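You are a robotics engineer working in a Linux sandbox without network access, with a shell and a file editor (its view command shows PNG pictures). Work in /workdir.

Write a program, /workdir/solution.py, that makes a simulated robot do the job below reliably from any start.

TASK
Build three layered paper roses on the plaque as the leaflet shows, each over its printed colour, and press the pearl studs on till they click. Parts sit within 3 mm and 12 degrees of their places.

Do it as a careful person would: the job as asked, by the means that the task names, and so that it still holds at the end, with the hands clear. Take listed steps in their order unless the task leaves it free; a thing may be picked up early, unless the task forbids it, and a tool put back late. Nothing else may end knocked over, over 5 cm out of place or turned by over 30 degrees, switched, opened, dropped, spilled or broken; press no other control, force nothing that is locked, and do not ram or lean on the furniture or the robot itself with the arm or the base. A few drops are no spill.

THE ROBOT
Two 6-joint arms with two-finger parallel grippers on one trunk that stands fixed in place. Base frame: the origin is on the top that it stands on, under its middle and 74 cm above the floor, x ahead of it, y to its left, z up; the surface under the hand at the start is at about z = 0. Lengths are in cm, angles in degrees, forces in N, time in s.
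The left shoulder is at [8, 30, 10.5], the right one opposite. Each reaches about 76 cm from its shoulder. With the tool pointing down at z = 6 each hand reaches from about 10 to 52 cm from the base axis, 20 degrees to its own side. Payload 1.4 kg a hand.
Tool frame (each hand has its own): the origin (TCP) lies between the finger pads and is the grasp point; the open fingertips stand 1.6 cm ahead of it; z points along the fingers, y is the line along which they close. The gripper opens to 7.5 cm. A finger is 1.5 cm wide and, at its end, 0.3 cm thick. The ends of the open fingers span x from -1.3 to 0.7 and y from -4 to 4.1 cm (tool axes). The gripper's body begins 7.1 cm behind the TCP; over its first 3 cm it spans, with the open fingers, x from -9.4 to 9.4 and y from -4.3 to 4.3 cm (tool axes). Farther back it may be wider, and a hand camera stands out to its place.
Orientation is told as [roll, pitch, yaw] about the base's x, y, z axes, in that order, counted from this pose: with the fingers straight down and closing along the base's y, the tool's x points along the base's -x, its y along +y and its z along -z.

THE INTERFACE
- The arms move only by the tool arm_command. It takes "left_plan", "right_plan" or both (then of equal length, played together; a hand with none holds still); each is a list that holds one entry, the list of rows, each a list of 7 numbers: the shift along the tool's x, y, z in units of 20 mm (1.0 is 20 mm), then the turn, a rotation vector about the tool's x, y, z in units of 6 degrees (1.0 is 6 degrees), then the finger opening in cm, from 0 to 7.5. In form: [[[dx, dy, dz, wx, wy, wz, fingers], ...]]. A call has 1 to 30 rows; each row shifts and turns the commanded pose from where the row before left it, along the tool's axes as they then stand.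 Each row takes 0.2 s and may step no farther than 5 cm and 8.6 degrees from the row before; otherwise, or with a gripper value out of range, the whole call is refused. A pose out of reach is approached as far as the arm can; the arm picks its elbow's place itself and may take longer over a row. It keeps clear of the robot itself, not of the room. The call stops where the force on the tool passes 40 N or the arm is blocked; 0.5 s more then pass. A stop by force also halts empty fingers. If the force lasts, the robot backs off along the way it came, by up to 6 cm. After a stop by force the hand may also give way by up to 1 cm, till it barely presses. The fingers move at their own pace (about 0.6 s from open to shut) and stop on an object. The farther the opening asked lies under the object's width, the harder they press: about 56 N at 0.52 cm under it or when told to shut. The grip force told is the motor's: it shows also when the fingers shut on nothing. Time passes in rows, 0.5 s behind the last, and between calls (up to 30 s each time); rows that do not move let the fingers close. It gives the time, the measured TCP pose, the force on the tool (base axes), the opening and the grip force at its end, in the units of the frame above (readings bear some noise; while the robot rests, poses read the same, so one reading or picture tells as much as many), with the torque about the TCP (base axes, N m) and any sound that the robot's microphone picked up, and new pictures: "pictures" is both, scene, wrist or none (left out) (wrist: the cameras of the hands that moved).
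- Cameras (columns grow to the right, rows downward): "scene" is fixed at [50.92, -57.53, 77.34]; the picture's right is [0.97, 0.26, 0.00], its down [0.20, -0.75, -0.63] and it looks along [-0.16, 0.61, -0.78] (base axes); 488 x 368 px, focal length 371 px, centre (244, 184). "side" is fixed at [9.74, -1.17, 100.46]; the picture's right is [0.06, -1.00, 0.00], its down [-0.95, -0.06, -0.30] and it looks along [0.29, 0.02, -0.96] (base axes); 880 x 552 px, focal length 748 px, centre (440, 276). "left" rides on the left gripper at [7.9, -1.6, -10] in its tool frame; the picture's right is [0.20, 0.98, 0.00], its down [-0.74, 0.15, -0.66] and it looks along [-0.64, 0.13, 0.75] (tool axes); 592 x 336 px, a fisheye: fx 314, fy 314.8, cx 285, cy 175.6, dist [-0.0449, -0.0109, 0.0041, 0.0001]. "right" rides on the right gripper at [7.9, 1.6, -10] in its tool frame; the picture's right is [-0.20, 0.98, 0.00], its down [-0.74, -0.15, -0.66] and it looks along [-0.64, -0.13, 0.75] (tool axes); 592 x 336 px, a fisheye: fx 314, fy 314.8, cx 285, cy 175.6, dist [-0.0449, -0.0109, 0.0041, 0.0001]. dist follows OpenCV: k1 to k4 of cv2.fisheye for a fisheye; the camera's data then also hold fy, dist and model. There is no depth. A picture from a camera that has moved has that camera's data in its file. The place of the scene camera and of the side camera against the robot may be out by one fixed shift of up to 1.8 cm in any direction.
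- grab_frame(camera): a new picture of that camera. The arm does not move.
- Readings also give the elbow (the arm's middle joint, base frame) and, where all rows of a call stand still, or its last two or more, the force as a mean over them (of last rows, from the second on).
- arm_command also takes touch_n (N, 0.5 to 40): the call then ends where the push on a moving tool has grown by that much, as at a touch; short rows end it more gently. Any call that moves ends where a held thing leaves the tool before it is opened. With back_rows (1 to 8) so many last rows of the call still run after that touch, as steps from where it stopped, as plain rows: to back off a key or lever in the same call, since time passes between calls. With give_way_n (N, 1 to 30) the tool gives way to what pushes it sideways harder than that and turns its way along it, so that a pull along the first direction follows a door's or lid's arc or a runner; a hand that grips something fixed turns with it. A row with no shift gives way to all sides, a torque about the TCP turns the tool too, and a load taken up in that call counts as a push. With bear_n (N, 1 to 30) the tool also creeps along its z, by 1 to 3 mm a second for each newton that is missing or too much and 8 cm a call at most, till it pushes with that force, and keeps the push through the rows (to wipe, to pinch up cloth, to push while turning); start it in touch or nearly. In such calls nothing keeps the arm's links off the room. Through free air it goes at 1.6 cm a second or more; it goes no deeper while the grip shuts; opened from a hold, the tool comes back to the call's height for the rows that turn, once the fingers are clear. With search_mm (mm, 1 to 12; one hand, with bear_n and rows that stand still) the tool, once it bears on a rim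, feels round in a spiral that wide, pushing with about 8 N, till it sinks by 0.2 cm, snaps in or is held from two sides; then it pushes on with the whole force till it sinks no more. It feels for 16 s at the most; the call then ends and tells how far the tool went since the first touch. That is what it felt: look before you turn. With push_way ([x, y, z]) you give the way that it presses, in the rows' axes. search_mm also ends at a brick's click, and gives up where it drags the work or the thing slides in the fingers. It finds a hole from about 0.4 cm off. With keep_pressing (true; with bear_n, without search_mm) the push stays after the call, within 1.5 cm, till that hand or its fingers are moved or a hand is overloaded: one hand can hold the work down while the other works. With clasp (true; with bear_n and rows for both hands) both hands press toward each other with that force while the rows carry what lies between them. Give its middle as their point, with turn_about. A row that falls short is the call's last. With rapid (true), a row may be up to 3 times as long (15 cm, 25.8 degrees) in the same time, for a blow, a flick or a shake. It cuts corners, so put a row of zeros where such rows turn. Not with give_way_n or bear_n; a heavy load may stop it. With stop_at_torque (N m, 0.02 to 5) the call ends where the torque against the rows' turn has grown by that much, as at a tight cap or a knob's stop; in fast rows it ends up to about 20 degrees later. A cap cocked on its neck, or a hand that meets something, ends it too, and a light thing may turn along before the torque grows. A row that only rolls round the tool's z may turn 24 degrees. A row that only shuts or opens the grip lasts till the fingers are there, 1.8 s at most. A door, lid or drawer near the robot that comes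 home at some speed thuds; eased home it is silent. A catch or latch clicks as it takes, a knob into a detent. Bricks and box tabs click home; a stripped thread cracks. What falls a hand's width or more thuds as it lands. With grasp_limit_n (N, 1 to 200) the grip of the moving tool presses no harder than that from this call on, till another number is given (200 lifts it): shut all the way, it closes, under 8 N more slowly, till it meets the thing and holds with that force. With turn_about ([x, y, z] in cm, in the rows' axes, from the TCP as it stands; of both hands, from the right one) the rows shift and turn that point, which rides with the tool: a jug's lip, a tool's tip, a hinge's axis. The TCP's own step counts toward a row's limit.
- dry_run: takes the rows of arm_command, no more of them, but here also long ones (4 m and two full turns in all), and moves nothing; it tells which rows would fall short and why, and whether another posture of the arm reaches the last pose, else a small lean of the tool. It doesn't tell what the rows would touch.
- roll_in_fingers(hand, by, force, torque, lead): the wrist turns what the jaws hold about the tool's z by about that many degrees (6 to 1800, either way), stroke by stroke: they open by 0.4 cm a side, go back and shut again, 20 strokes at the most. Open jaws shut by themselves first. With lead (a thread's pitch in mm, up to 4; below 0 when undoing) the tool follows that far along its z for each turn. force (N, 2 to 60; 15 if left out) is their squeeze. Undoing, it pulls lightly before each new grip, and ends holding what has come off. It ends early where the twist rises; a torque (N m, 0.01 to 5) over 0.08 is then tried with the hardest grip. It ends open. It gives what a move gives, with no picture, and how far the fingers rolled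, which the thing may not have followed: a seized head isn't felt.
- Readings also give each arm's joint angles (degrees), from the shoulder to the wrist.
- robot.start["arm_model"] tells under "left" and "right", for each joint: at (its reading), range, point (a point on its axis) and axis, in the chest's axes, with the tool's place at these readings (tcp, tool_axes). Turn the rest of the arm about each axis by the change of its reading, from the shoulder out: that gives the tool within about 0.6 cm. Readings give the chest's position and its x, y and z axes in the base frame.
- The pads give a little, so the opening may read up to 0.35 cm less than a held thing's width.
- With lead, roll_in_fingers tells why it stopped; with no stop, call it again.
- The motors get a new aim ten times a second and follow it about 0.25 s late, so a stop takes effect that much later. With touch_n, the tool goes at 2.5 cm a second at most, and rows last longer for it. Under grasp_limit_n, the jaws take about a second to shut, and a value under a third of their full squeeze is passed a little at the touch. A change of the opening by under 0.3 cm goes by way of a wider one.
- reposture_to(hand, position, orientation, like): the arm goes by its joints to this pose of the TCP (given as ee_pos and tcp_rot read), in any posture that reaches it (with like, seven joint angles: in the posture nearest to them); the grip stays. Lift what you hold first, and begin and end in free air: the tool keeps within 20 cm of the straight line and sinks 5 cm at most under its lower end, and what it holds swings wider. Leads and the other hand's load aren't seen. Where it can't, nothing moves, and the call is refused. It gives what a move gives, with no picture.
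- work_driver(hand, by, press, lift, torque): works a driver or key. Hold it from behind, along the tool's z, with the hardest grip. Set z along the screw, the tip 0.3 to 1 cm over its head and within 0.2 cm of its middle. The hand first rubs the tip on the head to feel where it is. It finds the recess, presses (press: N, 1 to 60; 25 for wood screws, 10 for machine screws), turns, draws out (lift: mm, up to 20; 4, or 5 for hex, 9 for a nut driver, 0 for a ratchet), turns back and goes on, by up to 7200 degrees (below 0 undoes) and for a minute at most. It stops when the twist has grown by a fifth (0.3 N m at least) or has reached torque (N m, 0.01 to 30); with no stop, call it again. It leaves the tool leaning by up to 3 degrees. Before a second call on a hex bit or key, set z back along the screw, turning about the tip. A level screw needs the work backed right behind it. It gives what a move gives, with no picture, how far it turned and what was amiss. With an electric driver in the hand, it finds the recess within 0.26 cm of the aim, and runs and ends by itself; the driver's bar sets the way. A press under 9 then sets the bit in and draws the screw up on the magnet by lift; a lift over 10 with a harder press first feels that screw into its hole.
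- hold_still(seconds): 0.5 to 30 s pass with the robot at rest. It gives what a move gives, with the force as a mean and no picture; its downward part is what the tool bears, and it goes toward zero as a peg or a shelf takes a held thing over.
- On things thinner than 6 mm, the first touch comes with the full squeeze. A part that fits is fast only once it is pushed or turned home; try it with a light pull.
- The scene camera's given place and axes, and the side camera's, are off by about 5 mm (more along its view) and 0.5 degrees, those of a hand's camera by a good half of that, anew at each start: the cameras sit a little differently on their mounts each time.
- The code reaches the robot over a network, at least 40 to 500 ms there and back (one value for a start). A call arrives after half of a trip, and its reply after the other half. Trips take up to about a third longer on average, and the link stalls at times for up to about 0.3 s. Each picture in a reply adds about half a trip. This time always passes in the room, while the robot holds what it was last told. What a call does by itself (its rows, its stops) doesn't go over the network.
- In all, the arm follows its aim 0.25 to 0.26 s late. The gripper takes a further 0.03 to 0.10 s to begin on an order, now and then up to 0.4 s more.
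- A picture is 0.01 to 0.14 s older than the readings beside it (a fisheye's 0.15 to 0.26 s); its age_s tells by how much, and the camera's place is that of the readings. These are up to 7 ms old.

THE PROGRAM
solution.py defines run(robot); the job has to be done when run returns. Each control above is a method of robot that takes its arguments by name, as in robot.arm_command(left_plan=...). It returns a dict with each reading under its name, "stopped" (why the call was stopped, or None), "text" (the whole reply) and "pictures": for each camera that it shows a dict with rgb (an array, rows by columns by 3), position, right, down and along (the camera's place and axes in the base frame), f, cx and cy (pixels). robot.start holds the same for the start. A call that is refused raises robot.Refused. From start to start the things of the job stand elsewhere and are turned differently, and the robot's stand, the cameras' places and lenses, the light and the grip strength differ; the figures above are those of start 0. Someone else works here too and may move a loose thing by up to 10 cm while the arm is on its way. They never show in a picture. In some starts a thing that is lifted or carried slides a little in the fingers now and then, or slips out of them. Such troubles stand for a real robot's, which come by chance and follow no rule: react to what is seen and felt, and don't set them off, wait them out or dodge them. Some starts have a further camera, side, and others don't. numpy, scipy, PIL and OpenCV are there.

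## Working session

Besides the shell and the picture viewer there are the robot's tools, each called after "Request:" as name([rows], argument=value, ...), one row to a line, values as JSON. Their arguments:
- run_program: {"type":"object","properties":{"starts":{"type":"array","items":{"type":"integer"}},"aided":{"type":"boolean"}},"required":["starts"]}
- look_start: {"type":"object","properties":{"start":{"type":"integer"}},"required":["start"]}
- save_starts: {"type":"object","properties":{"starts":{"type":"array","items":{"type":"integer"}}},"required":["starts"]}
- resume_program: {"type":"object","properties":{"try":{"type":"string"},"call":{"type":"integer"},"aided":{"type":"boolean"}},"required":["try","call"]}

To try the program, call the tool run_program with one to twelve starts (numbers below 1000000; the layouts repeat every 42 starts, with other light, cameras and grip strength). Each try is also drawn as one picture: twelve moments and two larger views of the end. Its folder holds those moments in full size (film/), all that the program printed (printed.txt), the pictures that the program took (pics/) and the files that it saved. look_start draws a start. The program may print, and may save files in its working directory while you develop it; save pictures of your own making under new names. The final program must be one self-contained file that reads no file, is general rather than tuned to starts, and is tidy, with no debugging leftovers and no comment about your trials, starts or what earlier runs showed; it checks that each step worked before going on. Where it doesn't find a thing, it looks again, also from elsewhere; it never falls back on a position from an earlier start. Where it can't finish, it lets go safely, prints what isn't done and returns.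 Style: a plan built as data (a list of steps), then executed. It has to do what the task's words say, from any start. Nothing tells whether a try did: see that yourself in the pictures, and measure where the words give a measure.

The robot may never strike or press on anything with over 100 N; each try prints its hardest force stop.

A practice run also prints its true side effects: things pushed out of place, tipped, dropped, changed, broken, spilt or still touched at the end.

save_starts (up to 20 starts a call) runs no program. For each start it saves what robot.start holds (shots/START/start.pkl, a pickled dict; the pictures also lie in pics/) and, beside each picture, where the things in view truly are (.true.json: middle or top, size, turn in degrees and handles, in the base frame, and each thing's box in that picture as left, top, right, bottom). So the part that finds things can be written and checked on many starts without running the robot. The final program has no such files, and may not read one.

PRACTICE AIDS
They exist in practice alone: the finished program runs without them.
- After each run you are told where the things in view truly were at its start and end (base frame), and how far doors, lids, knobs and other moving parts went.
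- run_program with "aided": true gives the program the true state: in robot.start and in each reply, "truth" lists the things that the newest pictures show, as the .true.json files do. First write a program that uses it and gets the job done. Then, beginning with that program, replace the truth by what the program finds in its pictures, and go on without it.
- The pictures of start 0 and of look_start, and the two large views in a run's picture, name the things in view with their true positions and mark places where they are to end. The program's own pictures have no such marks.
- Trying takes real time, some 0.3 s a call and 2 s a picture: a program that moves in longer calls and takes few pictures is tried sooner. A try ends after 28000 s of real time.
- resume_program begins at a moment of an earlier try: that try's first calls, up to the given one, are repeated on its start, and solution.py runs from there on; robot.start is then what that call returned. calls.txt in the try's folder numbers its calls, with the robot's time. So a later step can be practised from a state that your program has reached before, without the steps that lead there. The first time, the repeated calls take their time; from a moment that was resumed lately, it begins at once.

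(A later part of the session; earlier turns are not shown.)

```bash
cd /workdir && cat src/i_build.py
```

```text
# ---------------------------------------------------------------- keeping track of things

ROUGH_PLAQUE = (scatter(2, 0.07, 0.1), (12, 8, 4, 2))
KNOWN_PLAQUE = (scatter([0.5, 0.5, 0.2], 0.006, 0.02), (16, 8, 4, 2))


def overhead(tool):
    """The tool's pose straight above, at the height for travelling."""
    return raised(tool, max(2, TRAVEL_HEIGHT + 0.2 - carry(tool, Z * FINGERTIP)[2]))


class Scout:
    """Moves the arms about and knows where the plaque and the loose parts are."""

    def __init__(self, robot):
        self.arms = left, right = Arm(robot, "left"), Arm(robot, "right")
        left.partner, right.partner = right, left
        self.room, self.parts = None, []
        self.built = {colour: [] for colour in PINS}

    def rest_pose(self, arm):
        return np.radians([65 * arm.linkage.side, 0, 80, 85, 0, 0])

    def park(self, arm):
        if abs(arm.joints - self.rest_pose(arm)).max() > 8 * DEG:
            self.travel(arm, self.rest_pose(arm))

    def travel(self, arm, joints, **options):
        route = None if joints is None else next(filter(arm.can_follow, self.room.routes(arm, joints)), None)
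        if route is None or not arm.move(*route, **options):
            raise Trouble(f"the {arm.name} arm has no way there")

    def go(self, arm, joints, **options):
        self.park(arm.partner)
        self.travel(arm, joints, **options)

    def see_plaque(self, view, guesses=()):
        """The plaque's pose in the camera frame and its spread, wherever it is in the view; or None."""
        heights = {colour: 0.6 * len(kinds) for colour, kinds in self.built.items()}
        return find_plaque(view, [*guesses, *spot_plaque(view, heights)], self.bare(), *ROUGH_PLAQUE)

    def bare(self):
        return [colour for colour, kinds in self.built.items() if len(kinds) < 2]

    def sweep(self, arm, way):
        """Raw pictures all around an arm, with its fingers at several openings."""
        side, views = arm.linkage.side, []
        for swing, opening in zip(np.linspace(110, -68, 8), (7.5, 7.5, 5, 2.5, 0, 0, 0, 0)):
            arm.move(np.radians([swing * side, 5, 70, 85, -35 * side * way, 90 * side * way]), opening=opening)
            views.append(arm.snap())
        arm.move(self.rest_pose(arm))
        return views

    def survey(self):
        """Looks over the whole table, and calibrates both arms and their cameras on the plaque."""
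        def sight(fresh, guesses=()):
            views.extend(fresh)
            fits = [(view, self.see_plaque(view, guesses)) for view in fresh]
            sightings.extend((view.arm, view.joints, *fit) for view, fit in fits if fit)

        def map_room():
            plaque = calibrate(self.arms, sightings)
            for view in views:
                view.frame = view.arm.tool_at(view.joints) @ view.arm.mount
            self.room = Room(views, [arm.linkage.base for arm in self.arms], plaque)

        views, sightings = [], []
        for arm in self.arms:
            arm.move(np.radians([0, 5, 70, 85, 0, 0]), self.rest_pose(arm))
        for arm in self.arms:
            raw = self.sweep(arm, 1)
            arm.mount, arm.balance = find_mount(arm.mount, raw), white_balance(raw)
            sight([arm.develop(view) for view in raw])
        for arm in self.arms:
            if not sightings:
                sight([arm.develop(view) for view in self.sweep(arm, -1)])
        if not sightings:
            raise Trouble("the plaque isn't to be seen")
        map_room()
        for arm in self.arms:
            for joints in most_unlike(self.room.vantages(arm, self.room.plaque[:3, 3], (24, 32, 42))[:12], 3):
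                self.go(arm, joints)
                sight([arm.look()], [self.room.plaque])
        map_room()
        for view in views:
            self.parts = merge(self.parts, spot_parts(view, self.room, self.built))

    def notice(self, view):
        """Brings the list of loose parts up to date with this view; gives the parts in it."""
        fit = self.see_plaque(view, [self.room.plaque])
        if fit and np.trace(fit[1][:2, :2]) < 0.15 ** 2:
            view.plaque = view.frame @ fit[0]
            if norm(offset(self.room.plaque, view.plaque) * [1, 1, 0, 0, 0, 10]) > 1.5:
                self.room.plaque = levelled(view.plaque, PLAQUE_TOP)
        found = spot_parts(view, self.room, self.built)
        self.parts = merge([part for part in self.parts if not plainly_in(view, part)], found)
        return found

    def look_at(self, place, arms, choice=0):
        """A view of this place from well above, by the nearest arm that can; or None."""
        for arm in sorted(arms, key=lambda arm: norm(place[:2] - arm.linkage.base)):
            vantages = most_unlike(self.room.vantages(arm, place, (32, 26, 42))[:12], choice + 1)
            if vantages:
                self.go(arm, vantages[-1], opening=0, **({} if arm.load else {"grasp_limit_n": 200}))
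                return arm.look()
        return None

    def lying(self, kind, tint):
        return sorted((part for part in self.parts if (part.kind, part.tint) == (kind, tint)), key=lambda part: -part.worth)

    def things(self, but=None):
        """Points on all that lies on the table."""
        loose = [carry(part.frame, part.shape.corners) for part in self.parts if part is not but]
        roses = [carry(self.room.plaque @ seat(kind, colour), SHAPES[kind].corners)
                 for colour, kinds in self.built.items() for kind in kinds]
        return np.concatenate([self.room.edges(), *loose, *roses])

    def search(self, kind, tint, near):
        """Looks for a part: at others of its tint that were poorly seen, then all over, from near outward."""
        doubtful = [part.place for part in self.parts if part.tint == tint and part.worth < 0.1]
        grid = [place for place in MAP[40::40, 20::40].reshape(-1, 3) if self.room.top[cells(place)]]
        stops = [(near, 0), (near, 1)] + [(place, 0) for place in doubtful]
        stops += [(place, choice) for choice in (0, 1) for place in sorted(grid, key=lambda place: norm(place - near))]
        for place, choice in stops:
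            view = self.look_at(place, self.arms, choice)
            if view and self.notice(view) and self.lying(kind, tint):
                return
        raise Hopeless("it isn't to be found")

    def refind_plaque(self, arm, first=0):
        """Looks from well above for the plaque, wherever it is by now; gives the view."""
        for choice in range(first, first + 3):
            view = self.look_at(self.room.plaque[:3, 3], [arm], choice)
            fit = view and self.see_plaque(view, [self.room.plaque])
            if fit:
                view.plaque = view.frame @ fit[0]
                self.room.plaque = levelled(view.plaque, PLAQUE_TOP)
                return view
        raise Trouble("the plaque isn't to be seen")

    def track_plaque(self, view):
        """Finds the plaque's pose as it is against the hand in this view; gives the view."""
        fit = find_plaque(view, [self.room.plaque], self.bare(), *KNOWN_PLAQUE)
        if not fit or np.trace(fit[1][:2, :2]) > 0.15 ** 2:
            raise PlaqueMoved("the plaque isn't where it was")
        view.plaque = view.frame @ fit[0]
        self.room.plaque = levelled(view.plaque, PLAQUE_TOP)
        return view


# ---------------------------------------------------------------- building

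# How deep a part goes on its pin before it is let go, and how much the fingers open then: the upper parts
# are let go early, so that the fingertips stay above the petals below.
RELEASES = {"leaf": (0.62, 0.6), "large": (0.62, 0.8), "medium": (0.58, 0.8), "small": (0.4, 0.9), "stud": (0.48, 0.45)}


class Builder(Scout):
    """Picks parts up and puts them on the pins."""

    def choose(self, kind, colour, habit):
        """The best grasp of a part for this pin, or None. habit favours grasps near the arm's present posture."""
        def cost(grasp):
            tried = sum(np.exp(-norm(grasp.joints - joints) ** 2 / 0.2) for joints in self.failed)
            return grasp.cost + habit * norm(grasp.joints - grasp.arm.joints) + 3 * tried

        def total(order):
            first, *others = (ways[part][pin] for part, pin in zip(order, pins))
            return 1.02 * min(map(cost, first), default=50) + sum(min([50] + [g.cost for g in rest]) for rest in others)

        tint = tint_of(kind, colour)
        pins = [colour] + [pin for pin in PINS if pin != colour != tint and kind not in self.built[pin]]
        at_pin = {pin: {arm: stances(self.room, arm, kind, self.room.plaque @ on_tip(kind, pin), fine=True)
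                        for arm in self.arms} for pin in pins}
        ways = {part: grasps(self.room, self.arms, part, self.things(but=part), at_pin)
                for part in self.lying(kind, tint)[:len(pins)]}
        part = min(itertools.permutations(ways), key=total)[0]
        self.last_seen = part.place
        grasp = next(filter(self.can_take, sorted(ways[part][colour], key=cost)[:60]), None)
        if grasp is None:
            self.parts.remove(part)
        return grasp

    def can_take(self, grasp):
        """Whether the robot lets the arm go to a grasp, and a little nearer to its own body still."""
        arm, tool = grasp.arm, grasp.part.frame @ grasp.hold
        nearer = pose(at=0.7 * self.room.toward_robot(grasp.part.place) - 0.3 * Z) @ tool
        goals = [arm.approach(frame) for frame in (overhead(tool), overhead(nearer), nearer, tool)]
        self.park(arm.partner)
        return arm.can_follow([drawn_in(arm.joints, 1), drawn_in(grasp.joints, 1), *goals])

    def fetch(self, kind, colour):
        """Goes to a part for this pin and takes it, wherever it lies by now; gives the grasp."""
        tint, in_view = tint_of(kind, colour), []
        for attempt in range(10):
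            if not self.lying(kind, tint):
                self.search(kind, tint, self.last_seen)
            grasp = self.choose(kind, colour, 0.1 + attempt ** 2 * bool(in_view))
            if grasp is None:
                in_view = []
                continue
            arm, tool = grasp.arm, grasp.part.frame @ grasp.hold
            above = arm.approach(overhead(tool))
            away = offset(arm.tool, arm.tool_at(above))
            self.failed.append(grasp.joints)
            if grasp.part in in_view and norm(away[:3]) < 2.5 and norm(away[3:]) < 40 * DEG:
                self.pick_up(grasp)
                self.failed.clear()
                return grasp
            self.go(arm, above, opening=grasp.grip.opening, grasp_limit_n=200)
            self.failed.pop()
            self.parts.remove(grasp.part)
            in_view = self.notice(arm.look())
        raise Trouble("no hand gets to it")

    def pick_up(self, grasp):
        arm, part, grip = grasp.arm, grasp.part, grasp.grip
        for _ in range(3):
            arm.move(arm.approach(raised(part.frame @ grasp.hold, 1.5)), opening=grip.opening)
            part = part.refit(arm.look(), scatter([0.15, 0.15, 0.04], 0.01, 0.02))
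            if part is None:
                raise Trouble("it isn't under the hand")
            if norm(offset(arm.tool, raised(part.frame @ grasp.hold, 1.5))[:2]) < 0.7:
                break
        arm.settle(raised(part.frame @ grasp.hold, 0.25), 0.25, 0.2, swing=False, tries=2)
        arm.settle(raised(part.frame @ grasp.hold, -0.03), 0.12, 0.08, swing=False, tries=5)
        arm.relax()
        held = inverse(arm.tool) @ part.frame
        held[:3, 3] -= Y * carry(held, Z * grip.height)[1]
        before, narrowest = arm.tool, GRIPS[part.kind].width
        for _ in range(3):
            arm.command([], opening=0, rest=8, grasp_limit_n=grip.force)
            if arm.width < narrowest + 0.15:
                break
        if not narrowest - 0.45 < arm.width < grip.width + 0.45:
            raise Trouble("the fingers missed it")
        self.parts.remove(grasp.part)
        arm.load, arm.held = part, held
        self.watch_load(arm, np.hypot([0.15, 0.06, 0.04], offset(before, arm.tool)[:3]), 3 * DEG, 0)
        self.first_held = arm.held
        arm.move(arm.approach(raised(arm.tool, 1.5)), arm.approach(overhead(arm.tool)))
        self.watch_load(arm)

    def watch_load(self, arm, shift=(0.1, 0.04, 0.3), tilt=6 * DEG, least=0.8):
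        """Looks how the part sits in the fingers; a change under least pixels is noise. Gives the view."""
        part = arm.load
        if arm.width < 0.3:
            arm.lose_load()
        view = arm.look()
        part.frame = arm.tool @ arm.held
        tilt = tilt if part.shape.lobes else 0.005
        axes = block_diag(*[arm.held[:3, :3]] * 2)
        fitted = part.refit(view, axes.T @ scatter(shift, tilt, tilt) @ axes)
        if fitted:
            before, after = (view.pixels(carry(state.frame, part.shape.corners)) for state in (part, fitted))
            if norm(after - before, axis=1).mean() > least:
                arm.load, arm.held = fitted, inverse(arm.tool) @ fitted.frame
        return view

    def let_go(self, arm):
        arm.relax()
        opening = min(arm.width + RELEASES[arm.load.kind][1], WIDE_OPEN)
        for _ in range(3):
            arm.command([], opening=opening, rest=4)
            if arm.width > opening - 0.15:
                break
        arm.load = None
        self.rise(arm)

    def rise(self, arm):
        arm.creep(Z * FINGERTIP, carry(arm.tool, Z * FINGERTIP) + Z * 1.2, ANY_WAY, 0.5, 2)
        arm.move(arm.approach(raised(overhead(arm.tool), 0.5), 45 * DEG))

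    def set_down(self, arm, colour):
        """Lays the held part on free ground from where it can be taken to its pin."""
        def cost(frame):
            tool = frame @ inverse(arm.held)
            free = hand_room(tool, things) > 1 and finger_room(tool, GRIPS[part.kind], things, -1) > 0.6
            return effort(self.room, arm, tool, arm.width) if free else np.inf

        part, pin, things = arm.load, carry(self.room.plaque, [*PINS[colour], 0]), self.things()
        taker = min(self.arms, key=lambda other: abs(norm(pin[:2] - other.linkage.base) - 28))
        for spot in free_spots(self.room, self.parts, [arm, taker], pin):
            frame = min((pose(turn(Z * angle * DEG), spot) for angle in range(0, 360, 20)), key=cost)
            if cost(frame) < 4:
                break
        else:
            raise Trouble("there is no room to set it down")
        self.go(arm, arm.approach(overhead(frame @ inverse(arm.held))))
        self.watch_load(arm)
        arm.move(arm.approach(raised(frame, 0.8) @ inverse(arm.held)))
        arm.settle(raised(frame, 0.05) @ inverse(arm.held), 1, 0.1, arm.held[:3, 3], tries=4)
        self.let_go(arm)
        self.parts.append(Part(part.kind, part.tint, frame, 0.15))

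    def sight_pin(self, arm, colour):
        """Where the pin's tip is from the held part's hole."""
        view, part = self.watch_load(arm), arm.load
        if part.kind == "stud":
            shifted = norm(offset(self.first_held, arm.held)[:3]) > 0.2 and "snap" not in arm.sounds
        else:
            shifted = part.kind != "leaf" and hole_shift(view, inverse(arm.mount) @ arm.held) > 0.17
        if shifted:
            raise Trouble("it has shifted in the fingers")
        view.free &= 1 - cv2.dilate(silhouette(view, part.shape, part.frame), np.ones((9, 9)))
        return carry(self.track_plaque(view).plaque, [*PINS[colour], PIN_HEIGHT]) - (arm.tool @ arm.held)[:3, 3]

    def shift_load(self, arm, shift, means, within, tries=8):
        hole = arm.held[:3, 3]
        return arm.creep(hole, carry(arm.tool, hole) + shift, means, within, tries)

    def bring_over_pin(self, arm, colour):
        """Takes the held part, turned as the leaflet shows, to just over the tip of its pin."""
        def over(height):
            tip = self.room.plaque @ on_tip(arm.load.kind, colour)
            tools = [tip @ pose(turn(Z * angle)) @ inverse(arm.held) for angle in np.arange(0, 6.28, period)]
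            costs = [effort(self.room, arm, tool, arm.width, 2 * DEG) + habit * norm(offset(arm.tool, tool)[3:])
                     for tool in tools]
            if min(costs) == np.inf:
                raise Trouble("the hand can't bring it to the pin as it holds it")
            return raised(tools[np.argmin(costs)], height)

        period, habit = arm.load.shape.period, 0
        for _ in range(3):
            self.go(arm, arm.approach(overhead(over(0) @ pose(at=-2.5 * X))))
            try:
                self.sight_pin(arm, colour)
                break
            except PlaqueMoved:
                self.refind_plaque(arm)
        habit = 5
        arm.move(arm.approach(over(1.5)))
        arm.settle(over(1.1), 0.2, 0.25, arm.held[:3, 3], tries=3)
        arm.relax()

    def line_up(self, arm, colour):
        """Steers the hole onto the arc along which the shoulder lowers it to the pin; gives the way left."""
        for _ in range(7):
            tip, way = self.sight_pin(arm, colour), arm.jacobian(arm.held[:3, 3])[:3, 1]
            miss = tip - way * tip[2] / way[2]
            if tip[2] > -0.25 and norm(miss) > 0.15:
                self.shift_load(arm, tip + Z * 0.5, UPRIGHT, 0.15, 3)
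            elif tip[2] < -0.85:
                self.shift_load(arm, miss, SIDEWAYS, 0.08, 4)
                self.shift_load(arm, tip + Z * 0.6, UPRIGHT, 0.22, 2)
            else:
                self.shift_load(arm, miss, SIDEWAYS, 0.04)
                if norm(miss) < 0.1:
                    break
        return tip

    def thread(self, arm, colour):
        """Slips the held part over the tip of its pin."""
        depth = RELEASES[arm.load.kind][0]
        for _ in range(3):
            self.bring_over_pin(arm, colour)
            self.shift_load(arm, self.line_up(arm, colour) - Z * 0.18, UPRIGHT, 0.15, 2)
            self.shift_load(arm, self.sight_pin(arm, colour) - Z * depth, ANY_WAY, 0.1, 3 * ("snap" not in arm.sounds))
            if "snap" in arm.sounds:
                return
            tip = self.sight_pin(arm, colour)
            if tip[2] > depth - 0.18 and norm(tip[:2]) < 0.25 and lean(arm.tool @ arm.held) < 12 * DEG:
                self.shift_load(arm, Z * max(0, tip[2] - depth), UPRIGHT, 0.13, 2)
                return
            self.shift_load(arm, Z * 1.0, UPRIGHT, 0.3, 3)
        raise Trouble("it doesn't go over the pin")

    def confirm(self, arm, kind, colour):
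        """Makes sure that a part sits on its pin, from here or else from farther off."""
        for attempt in range(3):
            try:
                view = self.refind_plaque(arm, attempt - 1) if attempt else self.track_plaque(arm.look())
            except PlaqueMoved:
                continue
            seated = view.plaque @ raised(seat(kind, colour), 0.15 * (kind == "stud"))
            if rim_support(view, SHAPES[kind], inverse(view.frame) @ seated)[0] > 0.7:
                return
        raise Dropped("it doesn't sit on its pin", carry(self.room.plaque, [*PINS[colour], 0]))

    def press(self, arm, colour):
        """Leans on a stud with the shut fingertips, a little harder each time, till it clicks."""
        top = np.r_[PINS[colour], PIN_HEIGHT + SHAPES["stud"].height - 0.35]
        point = np.array([0.05 - np.clip(1.2 * arm.tool[2, 0], -0.4, 0.4), 0, FINGERTIP])
        tool = pose(arm.tool, carry(self.room.plaque, top)) @ pose(at=-point)
        arm.command([], opening=0, rest=4)
        arm.move(arm.approach(raised(tool, 1.1)))
        arm.relax()
        for _ in range(3):
            goal, way = carry(self.track_plaque(arm.look()).plaque, top), arm.jacobian(point)[:3, 1]
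            above = goal + way * (carry(arm.tool, point) - goal)[2] / way[2]
            near = norm(above - carry(arm.tool, point)) < 0.4
            arm.creep(point, above, SIDEWAYS, 0.07)
            if near:
                break
        arm.creep(point, goal, UPRIGHT, 0.15, 2)
        for _ in range(16):
            if "snap" not in arm.sounds:
                arm.command([arm.aim - arm.jacobian(point)[2] * [0, 1, 1, 0, 0, 0] * 0.011 * DEG])
        arm.relax()
        self.rise(arm)
        if "snap" not in arm.sounds:
            raise Trouble("the stud didn't click")

    def back_off(self, colour):
        """After a mishap: lifts both hands clear and lays down what they hold."""
        for arm in self.arms:
            if carry(arm.tool, Z * FINGERTIP)[2] < TRAVEL_HEIGHT - 0.8:
                if not arm.load and arm.opening < arm.width - 0.5:
                    arm.command([], opening=arm.width + 1, rest=4)
                self.rise(arm)
            if arm.load:
                self.set_down(arm, colour)

    def mount(self, kind, colour):
        """Puts one part on its pin."""
        if len(self.built[colour]) != list(SHAPES).index(kind):
            raise Hopeless("the part below it is missing")
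        self.last_seen, self.failed = self.room.plaque[:3, 3], []
        for _ in range(12):
            try:
                self.back_off(colour)
                grasp = self.fetch(kind, colour)
                if not grasp.direct:
                    continue
                arm = grasp.arm
                arm.sounds = ""
                self.thread(arm, colour)
                self.let_go(arm)
                self.confirm(arm, kind, colour)
                self.built[colour].append(kind)
                break
            except Trouble as trouble:
                print(f"{colour} {kind}: {trouble}; trying again")
                if isinstance(trouble, Dropped):
                    self.last_seen = trouble.place
        else:
            self.back_off(colour)
            raise Hopeless("it didn't get on its pin")
        if kind == "stud" and "snap" not in arm.sounds:
            self.press(arm, colour)
            self.confirm(arm, kind, colour)

    def finish(self):
        for arm in self.arms:
            self.park(arm)


PLAN = [(Builder.survey, ()),
        *[(Builder.mount, (kind, colour)) for kind in ("leaf", "large", "medium", "small", "stud") for colour in PINS],
        (Builder.finish, ())]


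def run(robot):
    builder = Builder(robot)
    for action, details in PLAN:
        try:
            action(builder, *details)
        except (Trouble, Hopeless, robot.Refused) as reason:
            print(f"Not done: {action.__name__} {' '.join(details)}: {reason}")
            if builder.room is None:
                return
```

```bash
cd /workdir && cat devlog.py dev.py show.py truth.py && cat e12.py e30.py t11.py && ls runs
```

```text
import pickle as _pk, time as _tm, traceback as _tb
np.set_printoptions(precision=2,suppress=True,linewidth=200,floatmode='fixed',sign=' ')
LOG=[];_F=open('trace.txt','w');_S=[]
def tr(*a): print('#%d'%len(LOG),*a,file=_F,flush=True)
def six(F): return np.r_[F[:3,3],turn_vector(F)/DEG]
class Tap:
    def __init__(s,robot):
        s._r=robot;s.start=robot.start;s.Refused=robot.Refused
    def __getattr__(s,n):
        f=getattr(s._r,n)
        def g(**k):
            r=f(**k);LOG.append(dict(call=n,kw=k,r=r))
            if n!='grab_frame':
                ex=[l[:200] for l in r['text'].split('\n') if not l.startswith(('left_','right_','chest','clock','pictures','every row')) and 'joints allow' not in l and l.strip()]
                ex=[l for l in ex if not l.startswith('stops so far')]
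                if ex: tr('     ',n,ex)
            return r
        return g
def wrapm(C,name,after=None,before=None):
    f=getattr(C,name)
    def g(s,*a,**k):
        if before: before(s,*a)
        try: r=f(s,*a,**k)
        except (Trouble,Hopeless) as e:
            if not hasattr(e,'seen'): e.seen=1;tr('  !!',name,e)
            raise
        if after: after(s,r,*a)
        return r
    g.__name__=name;setattr(C,name,g)
def _snap(s,v): v.log=LOG[-1];v.n=len(LOG);v.log.update(arm=s.name,joints=s.joints,width=s.width)
wrapm(Arm,'snap',_snap)
wrapm(Arm,'develop',lambda s,v,_:v.log.update(frame=v.frame,mount=s.mount,balance=s.balance,error=s.error.copy()))
_fp=fit_part;_Q=[0]
def fit_part(v,k,t,e,sp,re):
    r=_fp(v,k,t,e,sp,re);v.log.setdefault('fits',[]).append((k,t,r[0]));v.log.setdefault('fitargs',[]).append((k,t,e,sp,re,r[2]));_Q[0]=round(r[2],2);return r
_fq=find_plaque
def find_plaque(v,*a):
    r=_fq(v,*a);v.log['plaqueargs']=a
    if r: v.log['plaque']=r[0];v.log['psd']=np.sqrt(np.diag(r[1])[:3])
    return r
_rs=rim_support
def rim_support(v,sh,F):
    r=_rs(v,sh,F);tr('    rim %.2f %d'%(r[0],round(r[1]/DEG)));return r
def _tl(): return [l for l in LOG if l['call']=='grab_frame'][-1]
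def _true(kind,colour):
    T=_tl()['r'].get('truth',[]);P=[pose(turn(Z*x['yaw']*DEG),[*x['centre'][:2],PLAQUE_TOP]) for x in T if 'plaque' in x['name']]
    if not P: return None
    S=P[0]@seat(kind,colour);C=[(carry(inverse(S),x['centre'])-Z*x['size'][2]/2,x['tilt'],round(wrap(x['yaw']*DEG-heading(S),SHAPES[kind].period)/DEG)) for x in T if kind in x['name'] and (kind in('leaf','stud') or colour in x['name'])]
    return min(C,key=lambda c:norm(c[0]),default=None)
def _conf(s,r,arm,kind,colour):
    t=_true(kind,colour);tr('  => ',r,t);_tl()['confirm']=(kind,colour,t)
    _S.append('%s%s%s'%(kind[:2],colour[:2],'' if t is None else '%+d'%t[2]+('' if norm(t[0])<.3 and t[1]<8 else '(BAD)')))
if 'Builder' in globals():
    wrapm(Scout,'survey',lambda s,r:(tr('plaque',s.room.plaque[:2,3],round(heading(s.room.plaque)/DEG),'foot',s.room.foot,'trays',len(s.room.trays),' '.join('%s-%s(%.0f,%.0f)%.2f'%(p.kind[:2],p.tint[:2],*p.place[:2],p.worth) for p in s.parts)),LOG[-1].update(room=dict(s.room.__dict__))))
    wrapm(Scout,'search',before=lambda s,*a:tr('  search',*a))
    wrapm(Scout,'refind_plaque',lambda s,r,a:tr('  refound',s.room.plaque[:2,3],round(heading(s.room.plaque)/DEG)))
    wrapm(Scout,'track_plaque');wrapm(Scout,'travel');wrapm(Arm,'move')
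    wrapm(Builder,'mount',before=lambda s,*a:tr('MOUNT',*a))
    wrapm(Builder,'choose',lambda s,g,*a:g and tr('  choose %s cost %.1f tilt %.0f spin %.0f direct %d'%(g.arm.name,g.cost,np.arcsin(g.hold[2,0])/DEG,g.joints[5]/DEG,g.direct),g.grip.width,g.part.place,'lean %.0f'%(lean(g.part.frame)/DEG)))
    wrapm(Builder,'pick_up')
    wrapm(Builder,'watch_load',lambda s,v,arm,*a:(v.log.update(held=(arm.load.kind,arm.load.tint,arm.held)),tr('    held',arm.held[:3,3],'lean %.0f'%(lean(arm.tool@arm.held)/DEG),'z %.2f'%(arm.tool@arm.held)[2,3],_Q[0],arm.width)))
    wrapm(Builder,'sight_pin',lambda s,r,arm,c:tr('      tip',r,'sd',_tl()['psd'],'true',(_true(arm.load.kind,c) or [0])[0]-Z*(PIN_HEIGHT-seat(arm.load.kind,c)[2,3]),arm.reply[arm.name+'_force']))
    wrapm(Builder,'set_down',lambda s,r,*a:tr('  set down',s.parts[-1].place))
    wrapm(Builder,'bring_over_pin',lambda s,r,arm,c:tr('  over',np.round(arm.joints/DEG).astype(int)))
    wrapm(Builder,'thread');wrapm(Builder,'press',lambda s,r,arm,*a:tr('  pressed',arm.reply[arm.name+'_force']));wrapm(Builder,'confirm',_conf)
    PLAN=[(getattr(Builder,f.__name__),d) for f,d in PLAN]
def _end():
    seen={};P=None
    for l in LOG:
        T=l['r'].get('truth',[])
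        for x in T:
            if 'plaque' in x['name']: P=pose(turn(Z*x['yaw']*DEG),[*x['centre'][:2],PLAQUE_TOP])
        for x in T if any('plaque' in x['name'] for x in T) else []:
            for k in SHAPES:
                for c in PINS:
                    S=P@seat(k,c)
                    if k in x['name'] and (k in('leaf','stud') or c in x['name']):
                        d=carry(inverse(S),x['centre'])-Z*x['size'][2]/2
                        if norm(d)<1.5: seen[k,c]=norm(d),round(wrap(x['yaw']*DEG-heading(S),SHAPES[k].period)/DEG)*(k!='stud')
    return len(seen),['%s %s %.2f %d'%(*k,*v) for k,v in seen.items() if v[0]>.22 or abs(v[1])>3]
_run=run
def run(robot):
    t=_tm.process_time()
    try: _run(Tap(robot))
    finally:
        try: print('END',_end())
        except Exception as e: print(repr(e))
        _pk.dump((LOG,robot.start),open('log.pkl','wb'));print('cpu %.0f pics %d'%(_tm.process_time()-t,sum('frame' in l for l in LOG)))
import glob,pickle,json,sys,os,time
for f in sorted(glob.glob('src/*.py')): exec(compile(open(f).read(),f,'exec'))
from mont import mont
np.set_printoptions(precision=3,suppress=True,linewidth=200)
def looks(d):
    LOG,s=pickle.load(open(d+'/log.pkl','rb'))
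    L=[l for l in LOG if 'look' in l]
    for l in L: l['pic']=l['look']['pictures'][l['arm']]
    return L,s
def readpose(r,n): return pose(Rotation.from_euler('xyz',r[n+'_tcp_rot'],degrees=True).as_matrix()@TOOL_DOWN,r[n+'_ee_pos'])
def crop(rgb,x0,y0,x1,y1,s,gamma=1,grid=0,pts=()):
    im=(255*(rgb[y0:y1,x0:x1,::-1]/255.)**gamma).astype(np.uint8)
    im=cv2.resize(im,None,fx=s,fy=s,interpolation=cv2.INTER_CUBIC)
    if grid:
        for x in range(-(-x0//grid)*grid,x1,grid):
            for y in range(-(-y0//grid)*grid,y1,grid):
                cv2.drawMarker(im,(int((x-x0+.5)*s),int((y-y0+.5)*s)),(0,0,255),0,5)
                cv2.putText(im,str(y),(0,int((y-y0+.5)*s)),0,.35,(255,0,0))
            cv2.putText(im,str(x),(int((x-x0+.5)*s)-10,10),0,.35,(255,0,0))
    for P,col in pts:
        for p in np.reshape(P,(-1,2)):
            if np.isfinite(p).all() and abs(p).max()<3000: cv2.circle(im,(int(((p[0]-x0+.5)*s-.5)*16),int(((p[1]-y0+.5)*s-.5)*16)),16 if s>1.5 else 8,col,-1,cv2.LINE_AA,4)
    return im
class Rb: pass
def replay(d,want=None):
    """views of a run, with the final mount, balance and calibration"""
    LOG,s=pickle.load(open(d+'/log.pkl','rb'));rb=Rb();rb.start=s;A={n:Arm(rb,n) for n in ('left','right')};V=[]
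    A['left'].partner,A['right'].partner=A['right'],A['left']
    for l in LOG:
        if 'frame' in l: a=A[l['arm']];a.mount,a.balance,a.error=l['mount'],l['balance'],l['error'] if len(l['error'])>20 else np.r_[l['error'][6:9],np.zeros(9),l['error'][:6],np.zeros(5)]
    for i,l in enumerate(LOG):
        if 'left_ee_pos' in l['r']: last=l['r']
        if 'joints' in l and (want is None or want(i+1)):
            a=A[l['arm']];a.partner.note(last);v=View(l['r']['pictures'][a.name]);v.joints,v.width,v.partner_joints=l['joints'],l['width'],a.partner.joints;a.develop(v);v.log=l;v.arm=a;v.n=i+1;v.truth=l['r'].get('truth',[]);V.append(v)
    return A,V,LOG
def plaque_of(V):
    for v in V[12:]+V:
        f=find_plaque(v,spot_plaque(v,dict.fromkeys(PINS,0)),PINS,scatter(2,.07,.1),(12,8,4,2))
        if f: P=v.frame@f[0];return pose(turn(Z*heading(P)),[*P[:2,3],PLAQUE_TOP])
def kt(name):
    k=[k for k in SHAPES if k in name]
    if not k or 'block' in name: return None,None
    k=k[0];return k,{'leaf':'green','stud':'pearl'}.get(k) or name.split()[1]
def tile(v,k,t,F,size=220,zoom=.6):
    px=v.lens.pixels(carry(F,SHAPES[k].corners));c=(px.min(0)+px.max(0))/2;s=int(np.ptp(px,axis=0).max()*zoom)+4;c=np.round(c)
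    im=cv2.resize(cv2.getRectSubPix(np.clip(255*(v.rgb/255)**.7,0,255).astype(np.uint8)[...,::-1].copy(),(2*s+1,2*s+1),tuple(c)),(size,size),interpolation=cv2.INTER_CUBIC)
    w,n=SHAPES[k].outline(px);_,e,_,_=match_outline(v,SHAPES[k],t,F,2)
    h=find_hole(v,F) if k!='stud' else None
    for P,col in ((w@px,(255,0,0)),(e,(0,0,255)),(v.lens.pixels(carry(F,[Z*HUB_HEIGHT])),(255,255,0)),([] if h is None else [h],(0,0,255))):
        for p in P: cv2.circle(im,tuple(int(x) for x in ((p-c+s+.5)*size/(2*s+1)-.5)*16),10,col,-1,cv2.LINE_AA,4)
    return im
from dev import *
d=glob.glob('runs/'+sys.argv[1])[0];A,V,LOG=replay(d);mode=sys.argv[2];T=[]
want=lambda n:any((int(a.split('-')[0])<=n<=int(a.split('-')[-1])) for a in sys.argv[3:])
for v in V:
    if not want(v.n): continue
    pts=[]
    for k,t,G in v.log.get('fits',[]):
        px=v.lens.pixels(carry(G,SHAPES[k].corners));pts.append(((SHAPES[k].outline(px)[0]@px)[::2],(255,0,0)))
    if 'plaque' in v.log:
        pts.append((v.lens.pixels(carry(v.log['plaque'],np.r_[border_points()[0][::2],[[*p,PIN_HEIGHT] for p in PINS.values()]])),(0,0,255)))
    x,y=np.round(v.lens.pixels(carry(inverse(v.arm.mount),Z*1.8))).astype(int);rgb=v.rgb.clip(0,255)
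    im=crop(rgb,0,0,592,336,1,.8,0,pts) if mode=='f' else crop(rgb,x-49,y-49,x+49,y+49,3,.7,0,pts) if mode=='z' else crop(rgb,x-98,max(0,y-98),x+98,y+98,1.5,.7,0,pts)
    cv2.putText(im,str(v.n),(3,14),0,.5,(0,0,255));T.append(im)
mont(T,3 if mode=='f' else 6,'tmp/m.png')
import json,glob
def things(i):
    T={}
    for f in glob.glob(f'shots/{i}/pics/*.true.json'):
        for t in json.load(open(f))['things']:
            T[(t['name'],tuple(t.get('centre',t.get('top',[]))))]=t
    return list(T.values())
def six(F): return np.r_[F[:3,3],turn_vector(F)/DEG]
def restore(robot,d,n):
    L,s=_pk.load(open('/workdir/runs/'+d+'/log.pkl','rb'))
    class Rb: start=s
    A={k:Arm(Rb,k) for k in ('left','right')}
    for l in L[:n]:
        if 'frame' in l: a=A[l['arm']];a.mount,a.balance,a.error=l['mount'],l['balance'],l['error'] if len(l['error'])>20 else np.r_[l['error'][6:9],np.zeros(9),l['error'][:6],np.zeros(5)]
        if 'plaque' in l: P=l['frame']@l['plaque']
        if 'left_ee_pos' in l['r']:
            for a in A.values():
                a.note(l['r']);a.robot=robot
                if a.name+'_plan' in l['kw']: a.opening=l['kw'][a.name+'_plan'][0][-1][6]
    return A,P
def run(robot):
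    A,P=restore(robot,'014_start21',343);a=A['right'];a.take_stock();col='pink';seat=pose(at=[*PINS[col],0]);bare=['purple']
    H=pose(TOOL_DOWN,[.3+OFF,.04,1.72]);pt=H[:3,3]
    def track(P):
        v=a.look();f=find_plaque(v,[P],bare,loose([.5,.5,.2],.006,.02),(16,8,4,2));v.log['plaque']=f[0]
        G,I,q=fit_part(v,'stud','pearl',inverse(a.mount)@H,loose([.3,.05,.03],.01,.001),(8,4,2));v.log['fits']=[('stud','pearl',G)]
        P=v.frame@f[0];print('look',six(inverse(P@seat)@a.tool@H)[:3],(a.mount@G)[:3,3],[(x['foot_top_z'],x['tilt']) for x in v.log['r']['truth'] if 'stud' in x['name'] and x['centre'][2]>2]);return P
    st=lambda s:print(s,carry(inverse(P@seat)@a.tool,pt),a.reply['right_force'],(a.aim-a.joints)/DEG,len(LOG))
    P=track(P);a.creep(pt,carry(P@seat,Z*2.8),UPRIGHT_BY_SHOULDER,.1);st('up')
    for i in range(3):
        P=track(P);tip=carry(P@seat,Z*PIN_HEIGHT);way=a.jacobian(pt)[:3,1];now=carry(a.tool,pt);goal=tip+way*(now-tip)[2]/way[2]
        if norm(goal-now)<.05: break
        a.creep(pt,goal,SIDEWAYS_BY_WRIST,.03);st('side')
    a.creep(pt,carry(P@seat,Z*2.1),UPRIGHT_BY_SHOULDER,.1,3);st('down');P=track(P)
    for o in OPTS:
        try: a.command([],rest=8,**o)
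        except Trouble as e: print(e)
        st(str(o));a.take_stock()
    P=track(P);a.command([],opening=1.9,rest=4);a.move(a.solve(raised(a.tool,3),0));track(P)
def run(robot):
    import pickle
    L,s=pickle.load(open('/workdir/runs/023_start3/log.pkl','rb'))
    rows=L[523]['kw']['right_plan'][0];U=np.repeat([2,6*DEG],3)
    back=[[*(offset(nudged(np.eye(4),np.array(r[:6])*U),np.eye(4))/U).tolist(),0.0] for r in rows[14::-1]]+rows[15:]
    def go(p,**k):
        r=robot.arm_command(right_plan=[p],**k);x=[x for x in r['truth'] if 'small pink' in x['name']]
        T=pose(Rotation.from_euler('xyz',r['right_tcp_rot'],degrees=True).as_matrix()@TOOL_DOWN,r['right_ee_pos'])
        print(r['clock'],r['right_grip_width'],r['right_gripper_force'],[(np.round(carry(inverse(T),t['centre']),1).tolist(),t['tilt']) for t in x],(r['stopped'] or '')[:20]);return r['stopped']
    if PRE: go([[0.]*7]*PRE,**OPT)
    for i in range(8):
        if go(rows,**OPT) or go(back): break
from dev import *
from truth import things
np.set_printoptions(precision=1)
A,V,LOG=replay('runs/013_start21',lambda n:0);A=list(A.values())
for a in A: a.error=USUAL_ERROR
room=Room.__new__(Room);room.foot=55;room.wall=74;room.beside_stand=np.full(len(MAP_Y),30.);room.bases=[a.linkage.base for a in A];room.trays=[];room.cluttered=np.zeros(MAP.shape[:2],bool)
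n=0;rel=0;t0=time.time()
for i in range(int(sys.argv[1]),40,2):
    TH=things(i);pl=[t for t in TH if 'plaque' in t['name']][0];P=room.plaque=pose(turn(Z*pl['yaw']*DEG),[*pl['centre'][:2],PLAQUE_TOP]);out=[]
    cols=itertools.cycle(PINS);parts=[(Part(*kt(t['name']),pose(turn(Z*t['yaw']*DEG),[*t['centre'][:2],0]),1),t) for t in sorted(TH,key=lambda t:t['name']) if kt(t['name'])[0]]
    for part,t in parts:
        k,c=part.kind,part.tint;r=min(norm(part.place[:2]-a.linkage.base) for a in A)
        if 15<r<52 and norm(part.place)>12: continue
        col=c if c in PINS else next(cols);K=list(SHAPES);TT=np.concatenate([room.edges()]+[carry(p.frame,p.shape.corners)+Z*.4 for p,_ in parts if p is not part and K.index(p.kind)>=K.index(k)])
        G=grasps(room,A,part,TT,{col:{a:stances(room,a,k,P@on_tip(k,col),True) for a in A}})[col];n+=1
        if not G: out.append('NONE %s %s %s'%(k,t['centre'],t['yaw']));continue
        g=min(G,key=lambda g:g.cost);rel+=not g.direct
        if g.cost>8: out.append('%s%s r%d t%d w%.1f c%.0f n%d'%(k[:2],'' if g.direct else '*',r,round(np.arcsin(g.hold[2,0])/DEG),g.grip.width,g.cost,len(G)))
    if out: print(i,', '.join(out))
print(n,rel,time.time()-t0)
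003_start1
004_start0
005_start0
006_start0
007_start0
008_start0
009_start0
009_start12
009_start2
009_start6
010_start0
011_start0
012_start0
013_start1
013_start19
013_start21
013_start30
013_start32
013_start4
014_start21
015_start21
016_start21
017_start21
018_start36
019_start0
019_start21
019_start4
020_start1
020_start15
020_start20
020_start3
020_start33
020_start36
020_start6
020_start9
021_start0
022_start0
023_start1
023_start12
023_start19
023_start20
023_start3
023_start36
024_start3
025_start3
```

View /workdir/start0/pics/000_scene.png

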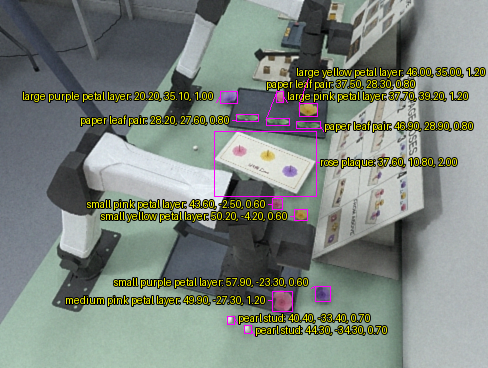

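```bash
cd /workdir && cat t30.py t32.py steps.py jl.py && python t32.py 2>&1 | tail -30
```

```text
from dev import *
np.set_printoptions(precision=1,suppress=True,linewidth=220,floatmode='fixed',sign=' ')
for d in sorted(map(os.path.dirname,glob.glob('runs/'+sys.argv[1]+'/log.pkl'))):
  LOG,s=pickle.load(open(d+'/log.pkl','rb'));rb=Rb();rb.start=s;A={n:Arm(rb,n) for n in ('left','right')}
  for n,a in A.items():
    o=[];err=[l['error'] for l in LOG if l.get('arm')==n and 'error' in l][-1];C=readpose(s,n)
    for i,l in enumerate(LOG):
        r=l['r']
        if l['call']=='reposture_to' and l['kw']['hand']==n: C=readpose(LOG[i-1]['r'],n)
        if l['call']=='arm_command' and n+'_plan' in l['kw']:
            for row in l['kw'][n+'_plan'][0]: C=nudged(C,np.array(row[:6])*np.repeat([2,6*DEG],3))
            a.note(r);q=a.linkage.solve(C)
            if q is None or any(row[:6]) or r['stopped'] or 'out of reach' in r['text']: continue
            o.append([i+1,*a.joints/DEG,(q-a.joints)[3]/DEG,(a.joints+joint_errors(a.joints,err))[3]/DEG,norm(r[n+'_wrist_torque'])*10])
    o=np.array(o);big=o[o[:,7]>2.8]
    print(d[5:],n,'max true %.1f'%o[:,8].max(),len(big),*([big[0],big[len(big)//2],big[-1]] if len(big) else []))
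from dev import *
np.set_printoptions(precision=1,suppress=True,linewidth=220,floatmode='fixed',sign=' ')
for d in sorted(map(os.path.dirname,glob.glob('runs/023*/log.pkl'))):
    A,V,LOG=replay(d,lambda n:0)
    room=[l['room'] for l in LOG if 'room' in l][0];T=[x for l in LOG[:60] for x in l['r'].get('truth',[]) if 'plaque' in x['name']][0]
    g=np.r_[T['centre'][:2]-room['plaque'][:2,3],0]
    for n,a in A.items():
        e=a.error;print(d[5:],n[0],'gauge',g[:2],'base',e[:3]+g,e[3:6]/DEG,'offs',e[12:18]/DEG,*[a.tool_at(q)[:3,3]+g-a.linkage.tool(q)[:3,3] for q in np.radians([(0,25,76,79,0,0),(-60*a.linkage.side,25,76,79,0,0),(0,0,125,55,0,0)])])
from dev import *
np.set_printoptions(precision=2,suppress=True,linewidth=220,floatmode='fixed',sign=' ')
d=glob.glob('runs/'+sys.argv[1])[0];A,V,LOG=replay(d,lambda n:0)
for rng in sys.argv[2:]:
    a,b=map(int,rng.split('-'));arm=A[[l for l in LOG[:b] if 'arm' in l][-1]['arm']];ref=None;print()
    for i in range(a-1,b):
        l=LOG[i];r=l['r']
        if 'left_ee_pos' in r:
            arm.note(r);tip=carry(arm.tool,Z*FINGERTIP)
            if ref is None: ref=tip;R=arm.tool[:3,:3];j0=arm.joints
            rows=l['kw'].get(arm.name+'_plan',[[[0]*7]])[0]
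            print(i+1,l['call'][:5],len(rows),'open %.2f w %.2f'%(rows[-1][6],arm.width),'tip(tool axes)',(tip-ref)@R,'z %.2f'%tip[2],'dj',(arm.joints-j0)/DEG,r[arm.name+'_force'],r.get('heard',''),(r['stopped'] or '')[:60])
        else: print(i+1,l['call'])
from dev import *
np.set_printoptions(precision=1,suppress=True,linewidth=220,floatmode='fixed',sign=' ')
d=glob.glob('runs/'+sys.argv[1])[0];A,V,LOG=replay(d,lambda n:0);s=pickle.load(open(d+'/log.pkl','rb'))[1]
C={n:readpose(s,n) for n in A};want=lambda n:any((int(a.split('-')[0])<=n<=int(a.split('-')[-1])) for a in sys.argv[2:]);J={n:np.zeros(6) for n in A};Q=dict(J)
for i,l in enumerate(LOG):
    r=l['r']
    for n,a in A.items():
        if l['call']=='reposture_to' and l['kw']['hand']==n: C[n]=readpose(r,n)
        if l['call']=='arm_command' and n+'_plan' in l['kw']:
            for row in l['kw'][n+'_plan'][0]: C[n]=nudged(C[n],np.array(row[:6])*np.repeat([2,6*DEG],3))
            a.note(r);q=a.linkage.solve(C[n])
            if q is None: continue
            if want(i+1): print(i+1,len(l['kw'][n+'_plan'][0]),'tip',carry(a.tool,Z*1.6),'dcmd',(q-Q[n])/DEG,'dj',(a.joints-J[n])/DEG,'lead',(q-a.joints)/DEG)
            J[n],Q[n]=a.joints,q
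023_start1 l gauge [ 0.0 -0.1] base [ 0.5 -0.3 -0.1] [-0.1 -1.2 -0.0] offs [-0.2  0.9  0.2  0.7  2.7  0.7] [-0.2  0.2  0.1] [ 0.6  0.4 -0.2] [-0.2  0.3  0.1]
023_start1 r gauge [ 0.0 -0.1] base [-0.5  0.2  0.1] [ 0.1 -0.8  0.0] offs [ 0.5  0.5  0.2 -2.3 -1.1  3.4] [ 0.2  0.0  0.1] [-0.1  0.8 -0.1] [ 0.2 -0.1  0.1]
023_start12 l gauge [ 0.1  0.2] base [-1.1  0.6 -0.1] [ 0.1 -1.1 -0.0] offs [-0.1  0.4  0.0 -3.7 -1.4  2.0] [ 0.2 -0.1  0.1] [-1.1 -1.1 -0.3] [ 0.3 -0.1 -0.0]
023_start12 r gauge [ 0.1  0.2] base [ 1.3 -0.2 -0.1] [-0.0 -0.5 -0.0] offs [-0.5  0.6  0.3  3.0  1.4  1.0] [-0.3 -0.2  0.1] [ 0.4 -1.5 -0.1] [-0.4 -0.0  0.2]
023_start19 l gauge [ 0.9  0.1] base [-0.1  0.4 -0.0] [-0.1 -1.1 -0.0] offs [-0.5  0.5  0.4 -1.6  0.4  1.9] [ 0.2  0.1 -0.0] [-0.4 -0.2 -0.3] [ 0.1  0.2 -0.1]
023_start19 r gauge [ 0.9  0.1] base [ 1.9 -0.1 -0.4] [ 0.0 -1.1 -0.0] offs [-0.0  1.0 -0.0  4.5 -0.1  1.1] [-0.3 -0.2  0.1] [ 0.8 -1.9 -0.2] [-0.3 -0.2  0.2]
023_start20 l gauge [ 0.2 -0.3] base [ 1.4 -0.0 -0.2] [-0.2 -1.1  0.0] offs [ 0.5  0.7  0.6  3.4  1.8  5.0] [-0.6  0.5  0.0] [ 0.7  1.8 -0.2] [-0.7  0.4  0.0]
023_start20 r gauge [ 0.2 -0.3] base [-0.9 -0.5  0.1] [ 0.0 -1.0  0.0] offs [ 0.2  0.7  0.1 -3.6  0.9 -0.8] [ 0.3 -0.0 -0.0] [-0.8  1.0 -0.3] [ 0.3 -0.1 -0.0]
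023_start3 l gauge [ 0.6 -0.4] base [ 0.1 -0.4 -0.2] [-0.1 -0.8  0.0] offs [ 0.2  0.2  0.4 -0.1  1.3 -1.2] [-0.3  0.3 -0.1] [ 0.4  0.1 -0.3] [-0.3  0.2 -0.1]
023_start3 r gauge [ 0.6 -0.4] base [ 1.1 -0.4 -0.1] [-0.0 -0.9 -0.0] offs [-0.4  1.0  0.1  1.4  2.5  0.3] [ 0.2  0.0 -0.1] [ 0.2 -0.8 -0.4] [ 0.2  0.1 -0.0]
023_start36 l gauge [-0.5 -0.1] base [-1.2  0.0  0.1] [-0.0 -0.8 -0.0] offs [-0.1  0.6 -0.1 -3.3  0.3 -1.1] [-0.1  0.1  0.0] [-0.7 -1.1 -0.2] [-0.0  0.1  0.0]
023_start36 r gauge [-0.5 -0.1] base [ 0.2 -0.3  0.1] [ 0.1 -1.0 -0.0] offs [-0.3  0.9  0.1 -0.5  1.2 -2.0] [ 0.1  0.1  0.1] [-0.3 -0.1 -0.2] [ 0.0  0.1  0.2]
```

```bash
cd /workdir && for r in runs/020_* runs/023_* runs/019_*; do echo $r $(grep END $r/printed.txt | cut -c1-200) $(tail -1 $r/printed.txt) $(wc -l < $r/calls.txt) $(tail -1 $r/calls.txt | cut -c1-40); done; python t30.py '023_start19*' | tail -20
```

```text
runs/020_start1 lepi+1 leye+1 lapi+1 laye+1 mepi+1 meye+1 smpi-13 smye+0 stpi-1 stye-3 cpu 47 pics 134 483 483 650.2 s arm_command
runs/020_start15 lepi-1 leye+0 lapi+0 laye+0 mepi+0 meye+0 smpi-5 smye+0 cpu 48 pics 123 522 522 673.1 s arm_command
runs/020_start20 lepi+0 leye+0 lepu+0 lapi+0 laye+1 lapu+0 mepi+0 meye+0 mepu+1 smpu-1 stpu+4 cpu 96 pics 242 977 977 1676.3 s arm_command
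runs/020_start3 lepi+0 leye+0 lepu+0 lapi+0 laye+1 lapu+0 mepi+0 meye+0 mepu+0 smpi+0 smye-6 smpu-2 cpu 56 pics 161 649 649 852.8 s arm_command
runs/020_start33 cpu 18 pics 23 64 64 139.3 s arm_command
runs/020_start36 lepi+1 leye+0 laye+0 cpu 57 pics 130 536 536 714.2 s arm_command
runs/020_start6 lepi+1 leye+0 lepu+0 lapi+0 laye+1 lapu+1 mepi+0 meye+1 mepu+0 smpi-4 smye+1 smpu+2 stpi+1 stye+1 stpu+3 cpu 70 pics 218 939 939 1186.2 s arm_command
runs/020_start9 cpu 18 pics 24 68 68 156.2 s arm_command
runs/023_start1 END (10, ['leaf pink 0.04 -8']) cpu 138 pics 210 890 890 1012.7 s arm_command
runs/023_start12 END (15, ['small pink 0.07 -5']) cpu 84 pics 213 960 960 1126.7 s arm_command
runs/023_start19 END (8, []) cpu 73 pics 126 636 636 761.3 s dry_run
runs/023_start20 END (5, []) cpu 73 pics 95 538 538 702.4 s dry_run
runs/023_start3 END (10, ['leaf purple 0.07 36', 'small yellow 1.24 34']) cpu 365 pics 491 1876 1876 2780.5 s arm_command
runs/023_start36 END (9, []) cpu 112 pics 161 1024 1024 975.5 s dry_run
runs/019_start0 lepi+0 leye-1 lepu-1 lapi+0 laye-1 lapu+0 mepi+1 smpi-1 stpi+3 cpu 46 pics 129 594 594 773.5 s arm_command
runs/019_start21 lepi+0 leye+1 lepu+1 lapi+0 laye+1 lapu+0 mepi+0 meye+1 mepu+0 smpi+1 smye+29 smpu+1 stpi-4 stye+0 stpu-5 cpu 57 pics 183 699 699 876.5 s arm_command
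runs/019_start4 lepi-1 leye-1 lapi+0 laye+0 mepi+0 meye+0 smpi+0 smye-1 stpi-3 stye+1 cpu 49 pics 165 687 687 782.6 s arm_command
023_start19 left max true 84.3 0
023_start19 right max true 90.9 0
```

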